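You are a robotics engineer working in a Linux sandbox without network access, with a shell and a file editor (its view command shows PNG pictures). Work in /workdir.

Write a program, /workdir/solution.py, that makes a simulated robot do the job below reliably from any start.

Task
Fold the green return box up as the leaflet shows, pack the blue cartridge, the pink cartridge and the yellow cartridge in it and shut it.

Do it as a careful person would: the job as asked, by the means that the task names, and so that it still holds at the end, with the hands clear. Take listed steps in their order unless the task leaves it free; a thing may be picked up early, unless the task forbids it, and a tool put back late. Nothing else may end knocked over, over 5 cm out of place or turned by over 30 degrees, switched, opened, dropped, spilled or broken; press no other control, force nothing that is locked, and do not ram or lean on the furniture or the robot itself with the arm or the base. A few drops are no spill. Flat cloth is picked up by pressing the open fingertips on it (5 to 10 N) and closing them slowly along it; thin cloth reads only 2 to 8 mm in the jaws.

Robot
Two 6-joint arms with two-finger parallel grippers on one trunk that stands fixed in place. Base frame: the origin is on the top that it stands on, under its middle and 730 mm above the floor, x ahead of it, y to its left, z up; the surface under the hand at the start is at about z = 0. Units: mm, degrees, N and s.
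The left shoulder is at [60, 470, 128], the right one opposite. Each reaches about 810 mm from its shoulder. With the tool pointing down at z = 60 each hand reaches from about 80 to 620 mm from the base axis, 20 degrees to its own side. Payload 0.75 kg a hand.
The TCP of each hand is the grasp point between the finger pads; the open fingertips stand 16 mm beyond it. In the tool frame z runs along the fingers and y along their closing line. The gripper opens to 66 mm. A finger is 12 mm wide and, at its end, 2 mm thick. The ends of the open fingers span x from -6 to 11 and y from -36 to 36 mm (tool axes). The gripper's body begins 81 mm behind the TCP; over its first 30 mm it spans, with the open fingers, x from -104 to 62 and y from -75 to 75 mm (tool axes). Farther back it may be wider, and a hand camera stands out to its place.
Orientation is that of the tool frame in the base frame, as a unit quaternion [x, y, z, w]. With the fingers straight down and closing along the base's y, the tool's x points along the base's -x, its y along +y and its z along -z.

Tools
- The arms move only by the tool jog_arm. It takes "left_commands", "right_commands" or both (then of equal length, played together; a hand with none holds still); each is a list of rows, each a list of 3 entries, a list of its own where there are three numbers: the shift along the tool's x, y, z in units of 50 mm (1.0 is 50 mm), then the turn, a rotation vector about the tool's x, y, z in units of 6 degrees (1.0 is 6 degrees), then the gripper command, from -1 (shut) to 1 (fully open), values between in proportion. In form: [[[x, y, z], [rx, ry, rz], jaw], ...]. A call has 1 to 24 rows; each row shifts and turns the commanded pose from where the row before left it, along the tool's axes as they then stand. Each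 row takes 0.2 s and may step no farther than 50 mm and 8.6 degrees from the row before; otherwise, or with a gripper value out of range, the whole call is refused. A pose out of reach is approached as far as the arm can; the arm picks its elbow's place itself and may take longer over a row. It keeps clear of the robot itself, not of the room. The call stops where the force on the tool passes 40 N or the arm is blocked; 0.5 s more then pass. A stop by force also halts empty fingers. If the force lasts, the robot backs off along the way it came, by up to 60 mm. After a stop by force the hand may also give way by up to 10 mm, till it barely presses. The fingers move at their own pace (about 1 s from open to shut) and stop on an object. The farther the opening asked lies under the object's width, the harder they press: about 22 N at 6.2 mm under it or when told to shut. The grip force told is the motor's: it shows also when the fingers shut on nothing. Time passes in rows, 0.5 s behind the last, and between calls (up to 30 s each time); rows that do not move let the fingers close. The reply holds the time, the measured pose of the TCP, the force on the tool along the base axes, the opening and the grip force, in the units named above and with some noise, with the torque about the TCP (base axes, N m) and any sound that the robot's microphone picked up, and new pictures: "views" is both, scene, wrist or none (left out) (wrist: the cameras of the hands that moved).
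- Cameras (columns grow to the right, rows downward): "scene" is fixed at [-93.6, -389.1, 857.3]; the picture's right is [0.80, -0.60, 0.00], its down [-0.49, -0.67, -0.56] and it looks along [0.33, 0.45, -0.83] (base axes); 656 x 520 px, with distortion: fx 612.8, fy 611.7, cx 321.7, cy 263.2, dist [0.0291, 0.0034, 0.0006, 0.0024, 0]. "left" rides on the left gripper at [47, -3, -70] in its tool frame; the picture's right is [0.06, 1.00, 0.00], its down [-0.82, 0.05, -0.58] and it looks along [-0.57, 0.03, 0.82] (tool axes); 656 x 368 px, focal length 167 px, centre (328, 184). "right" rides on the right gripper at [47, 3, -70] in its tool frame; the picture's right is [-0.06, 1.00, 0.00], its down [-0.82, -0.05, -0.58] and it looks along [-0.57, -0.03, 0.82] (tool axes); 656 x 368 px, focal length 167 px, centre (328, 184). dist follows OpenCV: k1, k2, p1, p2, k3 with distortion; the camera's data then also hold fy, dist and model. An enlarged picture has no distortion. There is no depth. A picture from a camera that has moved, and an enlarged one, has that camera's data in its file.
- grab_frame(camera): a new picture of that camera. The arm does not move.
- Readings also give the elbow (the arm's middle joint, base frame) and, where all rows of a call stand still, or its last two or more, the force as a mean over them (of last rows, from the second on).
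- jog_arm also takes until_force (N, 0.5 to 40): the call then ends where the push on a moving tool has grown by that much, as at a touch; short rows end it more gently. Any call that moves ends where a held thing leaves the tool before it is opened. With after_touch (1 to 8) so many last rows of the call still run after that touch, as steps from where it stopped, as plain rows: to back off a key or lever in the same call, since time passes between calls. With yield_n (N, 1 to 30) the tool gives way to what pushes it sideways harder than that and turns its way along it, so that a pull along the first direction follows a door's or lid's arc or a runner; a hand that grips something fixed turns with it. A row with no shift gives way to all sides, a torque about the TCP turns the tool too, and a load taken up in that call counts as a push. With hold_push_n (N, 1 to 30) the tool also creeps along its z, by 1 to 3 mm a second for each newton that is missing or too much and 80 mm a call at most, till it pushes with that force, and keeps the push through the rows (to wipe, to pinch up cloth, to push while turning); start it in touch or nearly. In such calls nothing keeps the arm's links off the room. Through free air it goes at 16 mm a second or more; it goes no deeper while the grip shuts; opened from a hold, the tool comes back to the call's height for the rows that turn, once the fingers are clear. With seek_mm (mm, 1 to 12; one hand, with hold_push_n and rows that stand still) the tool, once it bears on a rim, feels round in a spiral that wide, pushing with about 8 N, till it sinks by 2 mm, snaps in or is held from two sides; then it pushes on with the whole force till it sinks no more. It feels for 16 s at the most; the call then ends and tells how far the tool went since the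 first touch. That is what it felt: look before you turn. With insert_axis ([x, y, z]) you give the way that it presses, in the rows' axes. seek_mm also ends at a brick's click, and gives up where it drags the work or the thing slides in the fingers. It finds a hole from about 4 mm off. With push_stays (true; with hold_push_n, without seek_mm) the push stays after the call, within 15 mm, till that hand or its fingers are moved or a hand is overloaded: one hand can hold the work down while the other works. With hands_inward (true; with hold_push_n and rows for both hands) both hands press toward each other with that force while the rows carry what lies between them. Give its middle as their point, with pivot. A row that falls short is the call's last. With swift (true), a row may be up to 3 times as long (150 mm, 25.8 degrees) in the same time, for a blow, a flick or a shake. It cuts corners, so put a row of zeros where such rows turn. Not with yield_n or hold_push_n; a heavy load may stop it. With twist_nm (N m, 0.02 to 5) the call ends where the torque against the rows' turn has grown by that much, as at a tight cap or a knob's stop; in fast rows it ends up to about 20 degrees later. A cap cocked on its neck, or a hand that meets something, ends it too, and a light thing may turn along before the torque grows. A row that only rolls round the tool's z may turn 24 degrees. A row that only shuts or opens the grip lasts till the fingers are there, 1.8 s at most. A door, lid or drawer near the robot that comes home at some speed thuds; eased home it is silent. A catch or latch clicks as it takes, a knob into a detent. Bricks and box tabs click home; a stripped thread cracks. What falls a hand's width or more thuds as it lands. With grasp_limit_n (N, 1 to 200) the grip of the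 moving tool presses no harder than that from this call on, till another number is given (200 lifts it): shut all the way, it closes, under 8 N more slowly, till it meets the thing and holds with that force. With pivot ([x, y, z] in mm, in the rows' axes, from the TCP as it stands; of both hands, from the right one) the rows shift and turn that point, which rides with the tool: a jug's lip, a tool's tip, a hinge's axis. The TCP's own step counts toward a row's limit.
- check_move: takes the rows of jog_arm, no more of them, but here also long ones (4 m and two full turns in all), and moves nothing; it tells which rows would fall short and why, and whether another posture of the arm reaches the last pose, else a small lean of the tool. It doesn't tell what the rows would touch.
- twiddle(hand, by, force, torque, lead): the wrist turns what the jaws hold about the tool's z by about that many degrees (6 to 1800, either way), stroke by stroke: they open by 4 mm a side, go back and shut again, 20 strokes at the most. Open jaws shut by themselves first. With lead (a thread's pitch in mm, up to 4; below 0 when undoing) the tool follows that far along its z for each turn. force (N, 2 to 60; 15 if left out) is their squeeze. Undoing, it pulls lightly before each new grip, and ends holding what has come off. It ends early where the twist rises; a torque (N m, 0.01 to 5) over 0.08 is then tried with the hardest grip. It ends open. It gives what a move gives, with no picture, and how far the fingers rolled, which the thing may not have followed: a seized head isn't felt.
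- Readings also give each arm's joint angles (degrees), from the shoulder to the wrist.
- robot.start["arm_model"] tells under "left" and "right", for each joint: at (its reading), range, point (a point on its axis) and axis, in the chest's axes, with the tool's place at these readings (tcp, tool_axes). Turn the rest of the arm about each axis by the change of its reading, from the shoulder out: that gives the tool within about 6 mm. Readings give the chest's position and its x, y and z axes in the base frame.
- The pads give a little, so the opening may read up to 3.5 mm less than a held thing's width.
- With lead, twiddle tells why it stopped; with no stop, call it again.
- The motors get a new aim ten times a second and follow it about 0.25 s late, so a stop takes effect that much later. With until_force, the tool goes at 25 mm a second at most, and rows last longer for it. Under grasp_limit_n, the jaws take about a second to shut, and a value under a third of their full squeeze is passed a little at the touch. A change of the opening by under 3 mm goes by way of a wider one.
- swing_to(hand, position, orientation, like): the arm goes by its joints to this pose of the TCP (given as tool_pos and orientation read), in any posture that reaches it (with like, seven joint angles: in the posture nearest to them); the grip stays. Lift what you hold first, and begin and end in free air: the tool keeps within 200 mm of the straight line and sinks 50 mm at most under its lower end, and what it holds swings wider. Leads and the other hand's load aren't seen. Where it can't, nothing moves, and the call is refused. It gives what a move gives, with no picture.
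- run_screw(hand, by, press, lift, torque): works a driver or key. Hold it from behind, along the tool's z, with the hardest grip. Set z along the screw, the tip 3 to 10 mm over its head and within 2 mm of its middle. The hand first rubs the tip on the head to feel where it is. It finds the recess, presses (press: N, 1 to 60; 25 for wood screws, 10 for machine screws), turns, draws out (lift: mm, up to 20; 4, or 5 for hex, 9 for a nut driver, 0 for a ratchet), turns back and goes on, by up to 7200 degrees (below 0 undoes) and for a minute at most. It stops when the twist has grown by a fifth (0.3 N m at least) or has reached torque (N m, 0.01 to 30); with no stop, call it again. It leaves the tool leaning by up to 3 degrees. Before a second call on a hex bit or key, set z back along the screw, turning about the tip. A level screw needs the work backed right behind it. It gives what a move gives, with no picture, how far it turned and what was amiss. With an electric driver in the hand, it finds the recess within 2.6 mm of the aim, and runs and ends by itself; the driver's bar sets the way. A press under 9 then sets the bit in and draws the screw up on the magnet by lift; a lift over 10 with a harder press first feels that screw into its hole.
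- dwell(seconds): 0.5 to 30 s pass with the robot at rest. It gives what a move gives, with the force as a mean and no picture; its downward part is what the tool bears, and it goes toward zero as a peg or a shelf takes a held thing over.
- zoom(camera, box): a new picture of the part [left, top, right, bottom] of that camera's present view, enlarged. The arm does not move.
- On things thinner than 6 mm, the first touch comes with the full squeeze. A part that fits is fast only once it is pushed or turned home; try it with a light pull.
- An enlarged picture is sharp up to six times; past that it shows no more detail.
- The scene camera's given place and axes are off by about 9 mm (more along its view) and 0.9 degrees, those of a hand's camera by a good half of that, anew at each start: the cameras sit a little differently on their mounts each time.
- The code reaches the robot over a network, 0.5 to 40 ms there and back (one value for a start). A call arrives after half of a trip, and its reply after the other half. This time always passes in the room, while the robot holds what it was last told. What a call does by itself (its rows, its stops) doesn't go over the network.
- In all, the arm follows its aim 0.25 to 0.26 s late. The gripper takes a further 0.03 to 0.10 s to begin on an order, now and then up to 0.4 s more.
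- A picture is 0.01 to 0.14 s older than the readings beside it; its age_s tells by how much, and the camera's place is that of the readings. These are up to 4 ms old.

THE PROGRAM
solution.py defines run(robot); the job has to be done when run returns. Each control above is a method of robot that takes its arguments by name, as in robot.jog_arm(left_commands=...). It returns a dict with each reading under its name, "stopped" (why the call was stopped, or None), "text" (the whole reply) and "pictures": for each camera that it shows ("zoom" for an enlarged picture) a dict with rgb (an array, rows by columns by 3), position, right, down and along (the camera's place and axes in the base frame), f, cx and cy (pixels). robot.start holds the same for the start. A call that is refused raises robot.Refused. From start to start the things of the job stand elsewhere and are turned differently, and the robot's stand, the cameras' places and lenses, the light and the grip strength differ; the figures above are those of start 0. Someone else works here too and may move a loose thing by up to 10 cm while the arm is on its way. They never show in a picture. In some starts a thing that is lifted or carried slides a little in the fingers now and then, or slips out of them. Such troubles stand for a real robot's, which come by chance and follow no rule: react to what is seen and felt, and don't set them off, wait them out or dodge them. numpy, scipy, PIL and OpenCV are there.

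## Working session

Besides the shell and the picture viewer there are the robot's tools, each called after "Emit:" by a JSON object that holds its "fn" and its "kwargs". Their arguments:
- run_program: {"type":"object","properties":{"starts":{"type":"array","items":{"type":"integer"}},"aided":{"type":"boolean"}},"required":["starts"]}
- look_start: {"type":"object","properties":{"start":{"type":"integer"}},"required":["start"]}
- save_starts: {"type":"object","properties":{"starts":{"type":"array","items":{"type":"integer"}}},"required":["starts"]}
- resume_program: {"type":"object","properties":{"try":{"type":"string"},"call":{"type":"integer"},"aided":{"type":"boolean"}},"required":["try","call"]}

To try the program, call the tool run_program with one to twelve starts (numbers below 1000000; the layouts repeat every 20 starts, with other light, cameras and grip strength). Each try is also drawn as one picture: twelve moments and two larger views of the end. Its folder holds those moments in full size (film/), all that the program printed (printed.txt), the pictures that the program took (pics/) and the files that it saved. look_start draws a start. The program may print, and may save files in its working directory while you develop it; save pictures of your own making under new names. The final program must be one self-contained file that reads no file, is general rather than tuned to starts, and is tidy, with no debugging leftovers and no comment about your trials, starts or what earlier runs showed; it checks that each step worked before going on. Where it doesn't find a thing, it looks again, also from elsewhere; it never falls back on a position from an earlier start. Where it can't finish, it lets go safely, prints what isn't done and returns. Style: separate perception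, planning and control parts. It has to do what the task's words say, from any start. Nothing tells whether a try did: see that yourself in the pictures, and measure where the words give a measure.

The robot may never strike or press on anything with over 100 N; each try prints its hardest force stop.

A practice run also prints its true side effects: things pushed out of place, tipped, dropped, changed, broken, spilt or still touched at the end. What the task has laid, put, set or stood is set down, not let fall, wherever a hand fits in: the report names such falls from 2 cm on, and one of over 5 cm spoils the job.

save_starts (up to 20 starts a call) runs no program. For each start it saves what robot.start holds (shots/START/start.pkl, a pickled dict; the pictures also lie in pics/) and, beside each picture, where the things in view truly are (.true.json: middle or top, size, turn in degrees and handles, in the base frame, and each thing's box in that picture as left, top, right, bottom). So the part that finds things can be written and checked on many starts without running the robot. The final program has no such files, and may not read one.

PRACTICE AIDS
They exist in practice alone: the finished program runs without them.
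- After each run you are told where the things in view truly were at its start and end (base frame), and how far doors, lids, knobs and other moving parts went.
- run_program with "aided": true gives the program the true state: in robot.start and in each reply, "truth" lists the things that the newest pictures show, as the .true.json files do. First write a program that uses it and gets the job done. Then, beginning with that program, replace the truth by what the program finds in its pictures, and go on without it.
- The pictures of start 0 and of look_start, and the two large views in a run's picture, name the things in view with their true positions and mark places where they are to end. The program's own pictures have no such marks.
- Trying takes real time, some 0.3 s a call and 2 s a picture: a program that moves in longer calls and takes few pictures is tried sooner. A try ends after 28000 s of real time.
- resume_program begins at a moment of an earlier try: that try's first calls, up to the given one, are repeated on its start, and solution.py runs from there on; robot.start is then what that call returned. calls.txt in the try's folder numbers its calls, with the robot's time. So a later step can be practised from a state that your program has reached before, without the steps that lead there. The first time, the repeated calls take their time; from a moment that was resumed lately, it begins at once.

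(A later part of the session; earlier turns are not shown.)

```bash
cd /workdir && ls && cat devhead.py lib0.py kin.py lib1.py
```

```text
calfit.pkl
devhead.py
geo.py
kin.py
last
lg
lib0.py
lib1.py
mos.py
pics
runs
shots
solution.py
start0
t.py
t2.py
t3.py
t4.py
v
import builtins
_log=open('log.txt','w')
def print(*a,**k): builtins.print(*a,**k,file=_log);_log.flush()
import numpy as np, pickle, time, cv2
from scipy.spatial.transform import Rotation as Rot
np.set_printoptions(precision=1,suppress=True,linewidth=200)
def rv(v): return Rot.from_rotvec(v).as_matrix()
def rvd(axis,deg):
    axis=np.array(axis,float); return rv(axis/np.linalg.norm(axis)*np.radians(deg))
def logm(R): return Rot.from_matrix(R).as_rotvec()
def T(R,p):
    M=np.eye(4);M[:3,:3]=R;M[:3,3]=p;return M
def inv(M): return T(M[:3,:3].T,-M[:3,:3].T@M[:3,3])
def frame(z,y):
    z=np.array(z,float);z/=np.linalg.norm(z);y=np.array(y,float);y=y-z*(y@z);y/=np.linalg.norm(y)
    return np.stack([np.cross(y,z),y,z],1)
def meas(r,h): return T(Rot.from_quat(r[h+'_orientation']).as_matrix(),r[h+'_tool_pos'])
def interp(A,B,s): return T(A[:3,:3]@rv(s*logm(A[:3,:3].T@B[:3,:3])),A[:3,3]+s*(B[:3,3]-A[:3,3]))
def dist(A,B): return np.linalg.norm(A[:3,3]-B[:3,3]),np.degrees(np.linalg.norm(logm(A[:3,:3].T@B[:3,:3])))
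def tip(p,z,y,off=(0,0,16)):
    R=frame(z,y);return T(R,np.array(p,float)-R@np.array(off,float))
HANDS=('left','right')
class Ctl:
    def __init__(s,robot):
        s.robot=robot;s.r=robot.start;s.cmd={h:meas(s.r,h) for h in HANDS};s.jaw={h:(1.0 if s.r[h+'_gripper_width']>60 else -1.0) for h in HANDS};s.log=[]
    def move(s,step=30,ang=7,jaw={},n=None,kw={},**paths):
        paths={h:[s.cmd[h]]+(list(p) if isinstance(p,list) else [p]) for h,p in paths.items()}
        s.jaw.update(jaw)
        seq={h:[p[0]] for h,p in paths.items()}
        for i in range(1,len(next(iter(paths.values())))):
            k=n or max(max(1,int(np.ceil(max(dist(p[i-1],p[i])[0]/step,dist(p[i-1],p[i])[1]/ang)))) for p in paths.values())
            for h,p in paths.items(): seq[h]+=[interp(p[i-1],p[i],(j+1)/k) for j in range(k)]
        N=len(next(iter(seq.values())))-1
        for a in range(0,N,24):
            b=min(N,a+24);args={}
            for h,q in seq.items():
                rows=[]
                for i in range(a,b):
                    D=inv(q[i])@q[i+1];rows.append([(D[:3,3]/50).tolist(),(np.degrees(logm(D[:3,:3]))/6).tolist(),float(s.jaw[h])])
                args[h+'_commands']=rows
            k2=dict(kw)
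            if b<N:k2.pop('views',None)
            s.r=s.robot.jog_arm(**args,**k2)
            if s.r['stopped']:
                print('  STOP',s.r['stopped'][:150])
                for h,q in seq.items():
                    M=meas(s.r,h);c=[interp(q[i],q[i+1],t/10) for i in range(a,b) for t in range(11)]
                    s.cmd[h]=min(c,key=lambda C:dist(C,M)[0])
                return False
            for h,q in seq.items(): s.cmd[h]=q[b]
            s.log.append(({h:s.cmd[h] for h in HANDS},{k:v for k,v in s.r.items() if k not in('pictures','text')}))
        return True
    def show(s,tag,h):
        M=meas(s.r,h);print(tag,h,s.r['clock'],'tip',(M@[0,0,16,1])[:3],'err',M[:3,3]-s.cmd[h][:3,3],'F',s.r[h+'_contact_force'],s.r[h+'_gripper_width'])
    def truth(s,r=None):
        r=r or s.r
        o=[]
        for t in r.get('truth',[]):
            n=t['name']
            if n=='green return box': o.insert(0,f"box{t['centre']} yaw{t['yaw']} tilt{t['tilt']}")
            elif 'now' in t and n.startswith('green'): o.append(''.join(w[0] for w in n[17:].split()).upper()+f"={t['now']:.0f}")
        print('   ',' '.join(o[:1]+sorted(o[1:])))
def boxT(r):
    d={t['name']:t for t in r['truth']};b=d['green return box']
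    return T(rvd([0,0,1],b['yaw']),[b['centre'][0],b['centre'][1],0])
class Chain:
    USED=[0,1,3,4,5,6]
    def __init__(s,start,h):
        m=start['arm_model'][h];U=s.USED
        s.q0=np.radians(np.array(m['at'])[U]);s.lim=np.radians(np.array(m['range'])[U])
        o=np.array([0,0,128.0])
        s.pt=np.array(m['point'])[U]+o;s.ax=np.array(m['axis'])[U];s.ax/=np.linalg.norm(s.ax,axis=1)[:,None]
        u,_,v=np.linalg.svd(np.array(m['tool_axes']).T);s.M0=T(u@v,np.array(m['tcp'])+o)
        s.K=[np.array([[0,-a[2],a[1]],[a[2],0,-a[0]],[-a[1],a[0],0]]) for a in s.ax]
    def fk(s,q,full=False):
        R=np.eye(3);p=np.zeros(3);P=[];A=[]
        for i in range(6):
            P.append(R@s.pt[i]+p);A.append(R@s.ax[i])
            d=q[i]-s.q0[i];K=s.K[i];Ri=np.eye(3)+np.sin(d)*K+(1-np.cos(d))*K@K
            p=p+R@(s.pt[i]-Ri@s.pt[i]);R=R@Ri
        M=T(R,p)@s.M0
        return (M,np.array(P),np.array(A)) if full else M
    def ik(s,G,q):
        q=np.array(q,float)
        for it in range(40):
            M,P,A=s.fk(q,True)
            e=np.r_[G[:3,3]-M[:3,3],200*logm(G[:3,:3]@M[:3,:3].T)]
            if np.abs(e).max()<0.02:break
            J=np.r_[np.cross(A,M[:3,3]-P).T,200*A.T]
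            d=np.linalg.solve(J.T@J+4*np.eye(6),J.T@e)
            q=np.clip(q+d*min(1,0.4/np.abs(d).max()),s.lim[:,0],s.lim[:,1])
        return q,np.linalg.norm(e)
def qof(r,h): return np.radians(np.array(r[h+'_joint angles'])[Chain.USED])
DB=np.radians([0.28,0.5,0.42,0.2,0.2,0.25])
class Arm:
    def __init__(s,start,h):
        s.h=h;s.ch=Chain(start,h);s.dq=np.zeros(6);s.cmd=meas(start,h);s.q=qof(start,h);s.off=np.zeros(6);s.bias=np.zeros(6);s.jaw=1.0;s.goal=s.cmd.copy()
class C2:
    def __init__(s,robot,arms=None):
        s.robot=robot;s.r=robot.start;s.a=arms or {h:Arm(s.r,h) for h in HANDS};s.n=0
    def qm(s,h):
        a=s.a[h];return a.ch.ik(meas(s.r,h),qof(s.r,h))[0]
    def pose(s,h):
        a=s.a[h];return a.ch.fk(s.qm(h)+a.dq)
    def tip(s,h): return (s.pose(h)@[0,0,16,1])[:3]
    def send(s,seq,jaws=None,**kw):
        N=len(next(iter(seq.values())))
        for i in range(0,N,24):
            args={};b=min(N,i+24)
            for h,q in seq.items():
                a=s.a[h];rows=[];prev=a.cmd
                for M in q[i:b]:
                    D=inv(prev)@M;prev=M;rows.append([(D[:3,3]/50).tolist(),(np.degrees(logm(D[:3,:3]))/6).tolist(),float(a.jaw)])
                args[h+'_commands']=rows
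            k2=dict(kw)
            if b<N:k2.pop('views',None)
            s.r=s.robot.jog_arm(**args,**k2);s.n+=1
            if 'short' in s.r['text']: print('  SHORT',[l for l in s.r['text'].split('\n') if 'short' in l][0][:200])
            if s.r['stopped']:
                if 'as was asked' not in s.r['stopped']: print('  STOP',s.r['stopped'][:200])
                for h,q in seq.items():
                    a=s.a[h];M=meas(s.r,h);q=[a.cmd]+q[i:b];c=[interp(q[k],q[k+1],t/20) for k in range(len(q)-1) for t in range(21)]
                    a.cmd=min(c,key=lambda C:dist(C,M)[0]);a.q=s.qm(h);a.bias=a.ch.ik(a.cmd,a.q)[0]-a.q-a.off;a.goal=s.pose(h)
                return False
            for h,q in seq.items(): s.a[h].cmd=q[b-1]
        return True
    def move(s,step=25,ang=5,jaw={},ff=1.0,kw={},free=False,**paths):
        paths={h:[s.a[h].goal]+(list(p) if isinstance(p,list) else [p]) for h,p in paths.items()}
        for h in jaw: s.a[h].jaw=jaw[h]
        seq={h:[] for h in paths}
        for i in range(1,len(next(iter(paths.values())))):
            k=max(max(1,int(np.ceil(max(dist(p[i-1],p[i])[0]/step,dist(p[i-1],p[i])[1]/ang)))) for p in paths.values())
            for h,p in paths.items():
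                a=s.a[h]
                for j in range(k):
                    G=interp(p[i-1],p[i],(j+1)/k);q,e=a.ch.ik(G,a.q+a.dq);q=q-a.dq
                    if e>1: raise RuntimeError(f'unreachable {h} {G[:3,3]} {np.degrees(q)} {e}')
                    a.off=np.clip(a.off+3*(q-a.q),-DB*ff,DB*ff);a.q=q;a.goal=G
                    seq[h].append(a.ch.fk(q+a.off+a.bias))
        ok=s.send(seq,**kw)
        if free and ok:
            for h in paths: a=s.a[h];a.bias+=0.7*(a.q-s.qm(h))
        return ok
    def settle(s,*hs,n=4,tol=1.0):
        for it in range(n):
            seq={}
            for h in hs:
                a=s.a[h]
                if np.linalg.norm(s.tip(h)-(a.goal@[0,0,16,1])[:3])<tol: continue
                qm=s.qm(h);e=a.q-qm;now=a.q+a.off-qm
                act=np.abs(e)>np.radians(0.06)
                new=np.where(now*np.sign(e)>0.6*DB,a.off+e,np.sign(e)*DB*0.8)
                a.off=np.where(act,new,a.off);seq[h]=[a.ch.fk(a.q+a.off)]
            if not seq: return
            s.send(seq)
    def swing(s,h,G,q0=None):
        a=s.a[h];q,e=a.ch.ik(G,a.q+a.dq if q0 is None else q0);q=q-a.dq
        if e>1: raise RuntimeError(f'unreachable {h} {G[:3,3]} {np.degrees(q)} {e}')
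        M=a.ch.fk(q)
        s.r=s.robot.swing_to(hand=h,position=M[:3,3].tolist(),orientation=Rot.from_matrix(M[:3,:3]).as_quat().tolist(),like=np.insert(np.degrees(q),2,0).tolist());s.n+=1
        if s.r['stopped']: print('  STOP swing',s.r['stopped'])
        a.cmd=M;a.q=q;a.off=np.zeros(6);a.goal=G
    def show(s,tag,h,B=np.eye(4)):
        print(tag,h,'#%d'%s.n,'tip',(inv(B)@np.r_[s.tip(h),1])[:3],'err',B[:3,:3].T@(s.tip(h)-(s.a[h].goal@[0,0,16,1])[:3]),'F',B[:3,:3].T@s.r[h+'_contact_force'],s.r[h+'_gripper_width'],[l for l in s.r['text'].split('\n') if 'sound' in l or 'heard' in l or 'click' in l] or '')
    def look(s,cam='scene'):
        r=s.robot.grab_frame(camera=cam);s.n+=1;Ctl.truth(s,r);return r
    def touch(s,h,d=15,f=4,dirn=(0,0,-1)):
        G=T(np.eye(3),np.array(dirn)*d)@s.a[h].goal
        return not s.move(step=2,kw=dict(until_force=f),**{h:G})
def tilt(az,deg):
    a=np.radians(az);t=np.radians(deg);return np.array([np.cos(a)*np.sin(t),np.sin(a)*np.sin(t),-np.cos(t)])
```

View /workdir/start0/pics/000_scene.png

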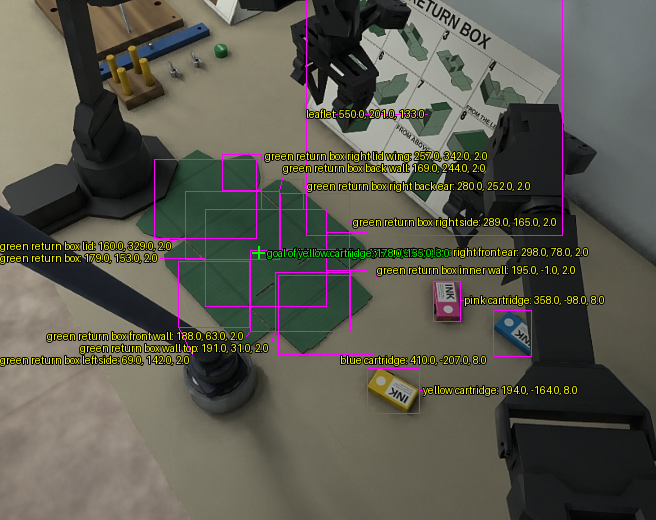

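```bash
cd /workdir && sed -n '/^def run/,$p' solution.py; ls runs/016_start13 runs/016_start13/* | head -80; ls v; cat lg last mos.py; cat t.py t2.py
```

```text
def run(robot):
    c=C2(robot);B=boxT(c.look())
    c.a['left'].dq=np.radians([0.28,-0.05,0.11,-1.13,-0.18,1.5]);c.a['left'].goal=c.pose('left')
    bt=lambda p,z,y,off=(0,0,16):B@tip(p,z,y,off)
    L=lambda x,z,t=45:bt([x,0,z],tilt(0,t),[1,0,0],(2.5,0,16))
    A=lambda t,r=48:L(-81.5-r*np.cos(np.radians(t))-3*np.sin(np.radians(t)),1.5+r*np.sin(np.radians(t))-3*np.cos(np.radians(t)))
    c.move(left=L(-170,40),jaw=dict(left=-1),free=True);c.move(left=L(-160,15),free=True,step=5);c.move(left=L(-150,5),free=True,step=3)
    c.move(left=L(-134,4),step=3)
    t0=10
    for th in (45,70,90,110,130,160):
        c.move(left=[A(t,50 if t<50 else 54) for t in np.arange(t0,th+1,5)],step=6);c.show(f'fold{th}','left',B);c.look()
        t0=max(10,th-60)
        c.move(left=[A(t,50 if t<50 else 54) for t in np.arange(th,t0-1,-10)],step=10);c.look();robot.dwell(seconds=5);c.look();robot.dwell(seconds=30);c.look()
    c.move(left=L(-150,80));c.look();robot.dwell(seconds=30);robot.dwell(seconds=30);robot.dwell(seconds=30);c.look()
runs/016_start13/calls.txt
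runs/016_start13/film.png
runs/016_start13/log.txt
runs/016_start13/printed.txt
runs/016_start13/solution.py

runs/016_start13:
calls.txt
film
film.png
log.txt
pics
printed.txt
solution.py

runs/016_start13/film:
00_0s.png
01_40s.png
02_78s.png
03_129s.png
04_156s.png
05_228s.png
06_270s.png
07_316s.png
08_359s.png
09_397s.png
10_459s.png
11_490s.png

runs/016_start13/pics:
118_scene.json
118_scene.png
125_scene.json
125_scene.png
127_scene.json
127_scene.png
129_scene.json
129_scene.png
132_scene.json
132_scene.png
134_scene.json
134_scene.png
136_scene.json
136_scene.png
138_scene.json
138_scene.png
141_scene.json
141_scene.png
143_scene.json
143_scene.png
145_scene.json
145_scene.png
147_scene.json
147_scene.png
150_scene.json
150_scene.png
152_scene.json
152_scene.png
154_scene.json
154_scene.png
156_scene.json
156_scene.png
159_scene.json
159_scene.png
161_scene.json
161_scene.png
163_scene.json
163_scene.png
165_scene.json
165_scene.png
168_scene.json
168_scene.png
170_scene.json
170_scene.png
172_scene.json
172_scene.png
174_scene.json
174_scene.png
177_scene.json
177_scene.png
a.png
b.png
m0.png
m1.png
rect.png
#!/bin/bash
cat $(/workdir/last $1)/log.txt | sed 's/ [A-Z]*=-\?0\b//g; s/\.0\b//g; s/  */ /g; s/\[ /[/g' | sed ':a;N;$!ba;s/\n box/ | box/g'
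#!/bin/bash
ls -d /workdir/runs/* | tail -${1:-1} | head -1
import sys,glob
from PIL import Image, ImageDraw
def mos(fs,out,cols=2,scale=1.0):
    ims=[Image.open(f).convert('RGB') for f in fs]
    ims=[i.resize((int(i.size[0]*scale),int(i.size[1]*scale)),Image.LANCZOS) for i in ims]
    W=max(i.size[0] for i in ims);H=max(i.size[1] for i in ims)
    m=Image.new('RGB',(cols*W,((len(ims)+cols-1)//cols)*H))
    for k,i in enumerate(ims):
        ImageDraw.Draw(i).text((3,3),fs[k].split('/')[-1],fill=(255,255,0))
        m.paste(i,((k%cols)*W,(k//cols)*H))
    m.save(out)
if __name__=='__main__':
    mos(sys.argv[4:],sys.argv[1],int(sys.argv[2]),float(sys.argv[3]))
from lib0 import *
exec(open('kin.py').read())
from scipy.optimize import least_squares
from scipy.spatial import cKDTree
half=[(0,-183.5),(28,-183.5),(29,-186.5),(63,-186.5),(64,-183.5),(76,-183.5),(79,-126.3),(79,-120.5),(83,-120.5),(83,-117.3),(128.5,-117.3),(138.5,-97),(138.5,-59),(140.5,-59),(140.5,59),(138.5,59),(138.5,97),(128.5,117.3),(84.5,117.3),(84.5,59),(82.5,59),(82.5,119.7),(78.5,119.7),(78.5,126),(86,126.5),(98,134),(110,149),(127,180),(127,205),(78.5,225),(78.5,232.6),(73,232.6),(61,281.6),(0,281.6)]
slot=[(27,-57.3),(65,-57.3),(65,-52),(27,-52),(27,-57.3)]
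pts=[];nrm=[]
for poly in(half,slot):
  for sg in(1,-1):
    for a,b in zip(poly[:-1],poly[1:]):
        a=np.array(a)*[sg,1];b=np.array(b)*[sg,1];L=np.linalg.norm(b-a)
        for t in np.arange(0,L,0.5): pts.append(a+(b-a)*t/L);nrm.append([(b-a)[1]/L,-(b-a)[0]/L])
pts=np.array(pts);nrm=np.array(nrm);tree=cKDTree(pts)
def camT(p): 
    u,_,v=np.linalg.svd(np.stack([p['right'],p['down'],p['along']],1));return T(u@v,p['position'])
def contour(p):
    im=cv2.GaussianBlur(p['rgb'].astype('f4'),(0,0),0.8);g=(im[...,1]-im[...,0])/(im[...,1]+im[...,0]+10)
    m=g>0.09
    v=im.max(2);dark=(~m)&(v<60);dark=cv2.morphologyEx(dark.astype('u1'),cv2.MORPH_OPEN,np.ones((5,5)));dark=cv2.dilate(dark,np.ones((9,9)))>0
    e=m&~(cv2.erode(m.astype('u1'),np.ones((3,3)))>0)&~dark
    y,x=np.nonzero(e);gy,gx=np.gradient(g);n=np.c_[gx[y,x],gy[y,x]];k=np.linalg.norm(n,axis=1)+1e-6
    return np.c_[x,y]-n/k[:,None]*np.clip((g[y,x]-0.09)/k,-1,1)[:,None]
def back(C,p,uv):
    d=np.c_[(uv[:,0]+.5-p['cx'])/p['f'],(uv[:,1]+.5-p['cy'])/p['f'],np.ones(len(uv))]@C[:3,:3].T
    t=(3-C[2,3])/np.minimum(d[:,2],-1e-3);return (C[:3,3]+d*t[:,None])[:,:2],t
def fit(C0,p):
    uv=contour(p);x=np.zeros(6);mk=lambda x:T(rv(x[:3])@C0[:3,:3],C0[:3,3]+x[3:])
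    for sc in[12,12,8,8,5,5,3,3,2,1,1,.6,.6]:
        P,t=back(mk(x),p,uv);d,i=tree.query(P);ok=(d/t*p['f']<3*sc+1)&(t<400)
        w=p['f']/t[ok]
        f=lambda x:np.r_[((back(mk(x),p,uv[ok])[0]-pts[i[ok]])*nrm[i[ok]]).sum(1)*w,x[:3]*20,x[3:]*.1]
        x=least_squares(f,x,loss='cauchy',f_scale=sc,max_nfev=5,x_scale=[.01]*3+[1]*3).x
    return mk(x),ok.sum(),np.median(np.abs(f(x)))
if __name__=='__main__':
  st,data=pickle.load(open('runs/005_start13/cal.pkl','rb'))
  B=T(rvd([0,0,1],-7.15),[295,174,0]);out=[]
  for h,cmd,r in data:
    p=r['pictures'][h];C0=inv(B)@camT(p);C,n,res=fit(C0,p)
    M=meas(r,h);Mt=B@C@inv(camT(p))@M
    ch=Chain(st,h)
    print(h,n,'%.2f'%res,'dR',np.degrees(logm(Mt[:3,:3]@M[:3,:3].T)),'dRtool',np.degrees(logm(M[:3,:3].T@Mt[:3,:3])),'dp',Mt[:3,3]-M[:3,3],'q',np.degrees(qof(r,h)).round(),'fk %.1f %.1f'%dist(ch.fk(qof(r,h)),M))
    out.append((h,qof(r,h),M,Mt,n))
  pickle.dump((st,out),open('calfit.pkl','wb'))
from lib0 import *
exec(open('kin.py').read())
from scipy.optimize import least_squares
st,out=pickle.load(open('calfit.pkl','rb'))
def grav(ch,q):
    M,P,A=ch.fk(q,True)
    # masses: upper arm, forearm, wrist, hand
    ms=[(1,0.8,(P[1]+P[2])/2),(2,0.32,(P[2]+P[3])/2),(3,0.41,(P[3]+P[4])/2),(4,0.12,(P[4]+P[5])/2),(5,0.6,(M@[-15,0,-100,1])[:3])]
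    t=np.zeros(6)
    for k,m,c in ms:
        for j in range(k+1): t[j]+=A[j]@np.cross((c-P[j])/1000,[0,0,-9.81*m])
    return t
np.set_printoptions(precision=2)
for h in HANDS:
    ch=Chain(st,h);D=[o for i,o in enumerate(out) if o[0]==h and i!=1]
    G=[grav(ch,o[1]) for o in D]
    for mode in range(4):
        def f(x,pr=False):
            r=[]
            for (_,q,M,Mt,n),g in zip(D,G):
                dq=x[:6]+(mode>0)*x[12:18]*g+(mode>1)*x[18:24]*np.tanh(g/0.05)
                X=ch.fk(q+np.radians(dq))@inv(ch.fk(q))@M@T(rv(np.radians(x[6:9])),x[9:12])
                if mode>2: X=T(rv(np.radians(x[24:27])),x[27:30])@X
                r.append(np.r_[X[:3,3]-Mt[:3,3],3*np.degrees(logm(X[:3,:3]@Mt[:3,:3].T))])
            if pr: return np.array(r)
            return np.r_[np.ravel(r),x[:9]*.3,x[9:12]*.1,x[12:]*.5]
        x=least_squares(f,np.zeros(30)).x
        print(h,mode,'rms',f(x,True).std(0),'\n   off',x[:6],'cam',x[6:12],'comp',x[12:18],'bl',x[18:24],x[24:] if mode>2 else '')
        if mode==2: print(np.c_[f(x,True),G].round(1))
```

```bash
cd /workdir && cat shots/13/pics/000_scene.true.json | head -150; ls shots/13 shots/13/pics; ls runs
```

```text
{"time_s": 0.0, "things": [{"name": "green return box", "centre": [295.0, 174.0, 2.0], "size": [163.0, 123.0, 3.0], "yaw": -7.0, "tilt": 0, "foot_top_z": [0.0, 3.0], "box": [261, 220, 393, 308]}, {"name": "blue cartridge", "centre": [189.0, -112.0, 8.0], "size": [66.0, 39.0, 16.0], "yaw": 153.0, "tilt": 0, "foot_top_z": [0.0, 16.0], "box": [346, 420, 404, 456]}, {"name": "green return box inside", "top": [295.0, 176.0, 3.0], "size": [136.0, 86.0], "yaw": -7.0}, {"name": "pink cartridge", "centre": [448.0, -62.0, 8.0], "size": [66.0, 39.0, 16.0], "yaw": 85.0, "tilt": 0, "foot_top_z": [0.0, 16.0], "box": [485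, 297, 531, 346]}, {"name": "yellow cartridge", "centre": [424.0, -152.0, 8.0], "size": [66.0, 39.0, 16.0], "yaw": 16.0, "tilt": 0, "foot_top_z": [0.0, 16.0], "box": [516, 349, 548, 393]}, {"name": "green return box right side", "centre": [404.0, 160.0, 2.0], "moves": "turns", "axis": [-0.12, -0.99, 0.0], "pivot": [375.0, 164.0, 2.0], "now": -0.0, "shut_open": [90.0, 0.0], "box": [357, 211, 426, 271]}, {"name": "green return box right front ear", "centre": [393.0, 73.0, 2.0], "handles": [[386.0, 51.0, 2.0]], "moves": "turns", "axis": [-0.99, 0.12, 0.0], "pivot": [398.0, 102.0, 2.0], "now": -0.0, "shut_open": [90.0, 0.0], "box": [394, 259, 440, 298]}, {"name": "green return box right back ear", "centre": [415.0, 247.0, 2.0], "handles": [[413.0, 270.0, 2.0]], "moves": "turns", "axis": [0.99, -0.12, 0.0], "pivot": [412.0, 218.0, 2.0], "now": 0.0, "shut_open": [90.0, 0.0], "box": [344, 191, 388, 221]}, {"name": "green return box front wall", "centre": [283.0, 84.0, 2.0], "moves": "turns", "axis": [-0.99, 0.12, 0.0], "pivot": [287.0, 113.0, 2.0], "now": -0.0, "shut_open": [90.0, 0.0], "box": [292, 271, 414, 338]}, {"name": "green return box back wall", "centre": [306.0, 264.0, 2.0], "moves": "turns", "axis": [0.99, -0.12, 0.0], "pivot": [302.0, 235.0, 2.0], "now": -0.0, "shut_open": [90.0, 0.0], "box": [248, 198, 357, 251]}, {"name": "green return box wall top", "centre": [279.0, 52.0, 2.0], "moves": "turns", "axis": [-0.99, 0.12, 0.0], "pivot": [280.0, 55.0, 2.0], "now": -0.0, "shut_open": [90.0, 0.0], "box": [310, 300, 413, 340]}, {"name": "green return box inner wall", "centre": [275.0, 20.0, 2.0], "handles": [[273.0, -1.0, 2.0]], "moves": "turns", "axis": [-0.99, 0.12, 0.0], "pivot": [279.0, 48.0, 2.0], "now": -0.0, "shut_open": [90.0, 0.0], "box": [311, 302, 431, 371]},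 {"name": "green return box right lid wing", "centre": [414.0, 340.0, 2.0], "handles": [[436.0, 352.0, 2.0]], "moves": "turns", "axis": [-0.12, -0.99, 0.0], "pivot": [393.0, 339.0, 2.0], "now": 0.0, "shut_open": [90.0, 0.0], "box": [314, 161, 350, 197]}, {"name": "green return box lid", "centre": [316.0, 349.0, 2.0], "moves": "turns", "axis": [0.99, -0.12, 0.0], "pivot": [309.0, 293.0, 2.0], "now": -0.0, "shut_open": [90.0, 0.0], "box": [227, 160, 339, 226]}, {"name": "leaflet", "centre": [598.0, 319.0, 133.0], "size": [420.0, 193.0, 265.0], "yaw": -88.0, "tilt": 0, "foot_top_z": [0.0, 265.0], "box": [320, -2, 579, 235]}, {"name": "green return box left side", "centre": [185.0, 187.0, 2.0], "moves": "turns", "axis": [0.12, 0.99, 0.0], "pivot": [214.0, 184.0, 2.0], "now": -0.0, "shut_open": [90.0, 0.0], "box": [226, 253, 291, 319]}]}shots/13:
pics
start.pkl

shots/13/pics:
000_left.json
000_left.png
000_left.true.json
000_right.json
000_right.png
000_right.true.json
000_scene.json
000_scene.png
000_scene.true.json
002_start17
003_start1
004_start1
005_start13
006_start13
007_start13
008_start1
009_start13
010_start13
011_start13
012_start13
013_start13
014_start13
015_start13
016_start13
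```

View /workdir/runs/016_start13/film.png

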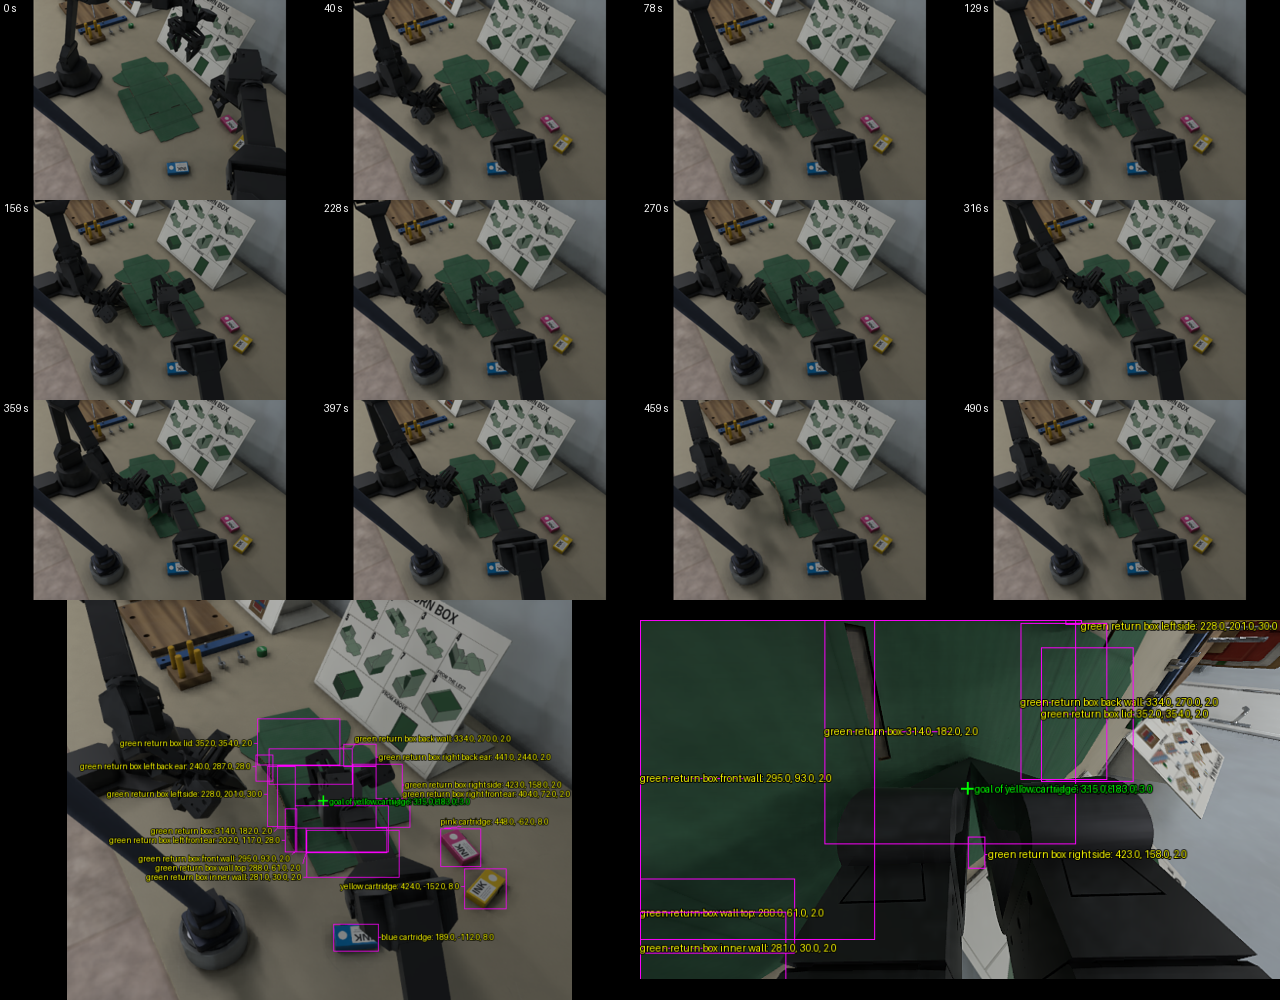

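```bash
cd /workdir && ./lg | cut -c1-600; ls pics; ls runs/002_start17 runs/002_start17/pics runs/003_start1/pics
```

```text
 box[310, 187, 2] yaw-7 tilt0 LS=10
fold45 left #6 tip [-122.3 -2.2 33.2] err [-3.4 0.3 -1.6] F [-2.7 0.7 -7.5] 0  | box[310, 187, 2] yaw-7 tilt0 LS=43 | box[310, 187, 2] yaw-7 tilt0 LS=18 | box[310, 187, 2] yaw-7 tilt0 LS=17 | box[311, 187, 2] yaw-7 tilt0 LS=16
fold70 left #12 tip [-105.1 -2. 48.8] err [-2.3 0.5 -2.4] F [-4.1 0.7 -5.1] 0  | box[311, 187, 2] yaw-7 tilt0 LS=66 | box[311, 187, 2] yaw-7 tilt0 LS=31 | box[311, 187, 2] yaw-7 tilt0 LS=31 | box[311, 188, 2] yaw-7 tilt0 LS=30
fold90 left #18 tip [-88. -2.7 54.3] err [-3.5 -0.2 -1.2] F [-3.3 1.7 -3.7] 0  | box[311, 188, 2] yaw-7 tilt0 LS=85 | box[311, 188, 2] yaw-7 tilt0 LS=41 | box[310, 188, 2] yaw-7 tilt0 LS=41 | box[310, 188, 2] yaw-7 tilt0 LS=41
fold110 left #24 tip [-69.4 -3.1 51. ] err [-3.5 -0.6 -2.3] F [-4.1 3.7 2.3] 0  | box[310, 188, 2] yaw-7 tilt0 LS=106 | box[310, 188, 2] yaw-7 tilt0 LS=52 | box[310, 188, 2] yaw-7 tilt0 LS=52 | box[310, 188, 2] yaw-7 tilt0 LS=52
fold130 left #30 tip [-54.1 -1.9 45.2] err [-5. 0.6 0.4] F [-12.3 9.1 14.7] 0  | box[310, 188, 2] yaw-7 tilt0 LS=124 | box[310, 187, 2] yaw-7 tilt0 LS=70 | box[310, 187, 2] yaw-7 tilt0 LS=69 | box[310, 187, 2] yaw-7 tilt0 LS=67
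fold160 left #36 tip [-34.8 -5.1 30.7] err [-3. -2.6 7.9] F [-16.2 11.8 22.8] 0  | box[315, 181, 1] yaw-12 tilt0 LBE=-25 LFE=-31 LS=147 | box[315, 181, 2] yaw-12 tilt0 LBE=-13 LFE=-14 LS=94 | box[315, 181, 2] yaw-12 tilt0 LBE=-13 LFE=-14 LS=93 | box[315, 181, 2] yaw-12 tilt0 LBE=-13 LFE=-14 LS=92 | box[315, 181, 2] yaw-12 tilt0 LBE=-13 LFE=-14 LS=76 | box[314, 182, 2] yaw-12 tilt0 LBE=-13 LFE=-14 LS=75
runs/002_start17:
calls.txt
film
film.png
pics
printed.txt
solution.py

runs/002_start17/pics:
000_left.json
000_left.png
000_right.json
000_right.png
000_scene.json
000_scene.png
001_zoom.json
001_zoom.png
002_zoom.json
002_zoom.png
003_zoom.json
003_zoom.png
004_zoom.json
004_zoom.png

runs/003_start1/pics:
000_left.json
000_left.png
000_right.json
000_right.png
000_scene.json
000_scene.png
001_zoom.json
001_zoom.png
002_zoom.json
002_zoom.png
003_zoom.json
003_zoom.png
004_zoom.json
004_zoom.png
005_zoom.json
005_zoom.png
006_zoom.json
006_zoom.png
007_zoom.json
007_zoom.png
008_zoom.json
008_zoom.png
009_zoom.json
009_zoom.png
010_zoom.json
010_zoom.png
011_zoom.json
011_zoom.png
012_zoom.json
012_zoom.png
013_zoom.json
013_zoom.png
```

```bash
cd /workdir && python mos.py v/a.png 3 0.8 runs/003_start1/pics/00[2-9]_zoom.png runs/003_start1/pics/010_zoom.png; cat runs/016_start13/printed.txt | head -30 | cut -c1-900
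```

```text
(no output)
```

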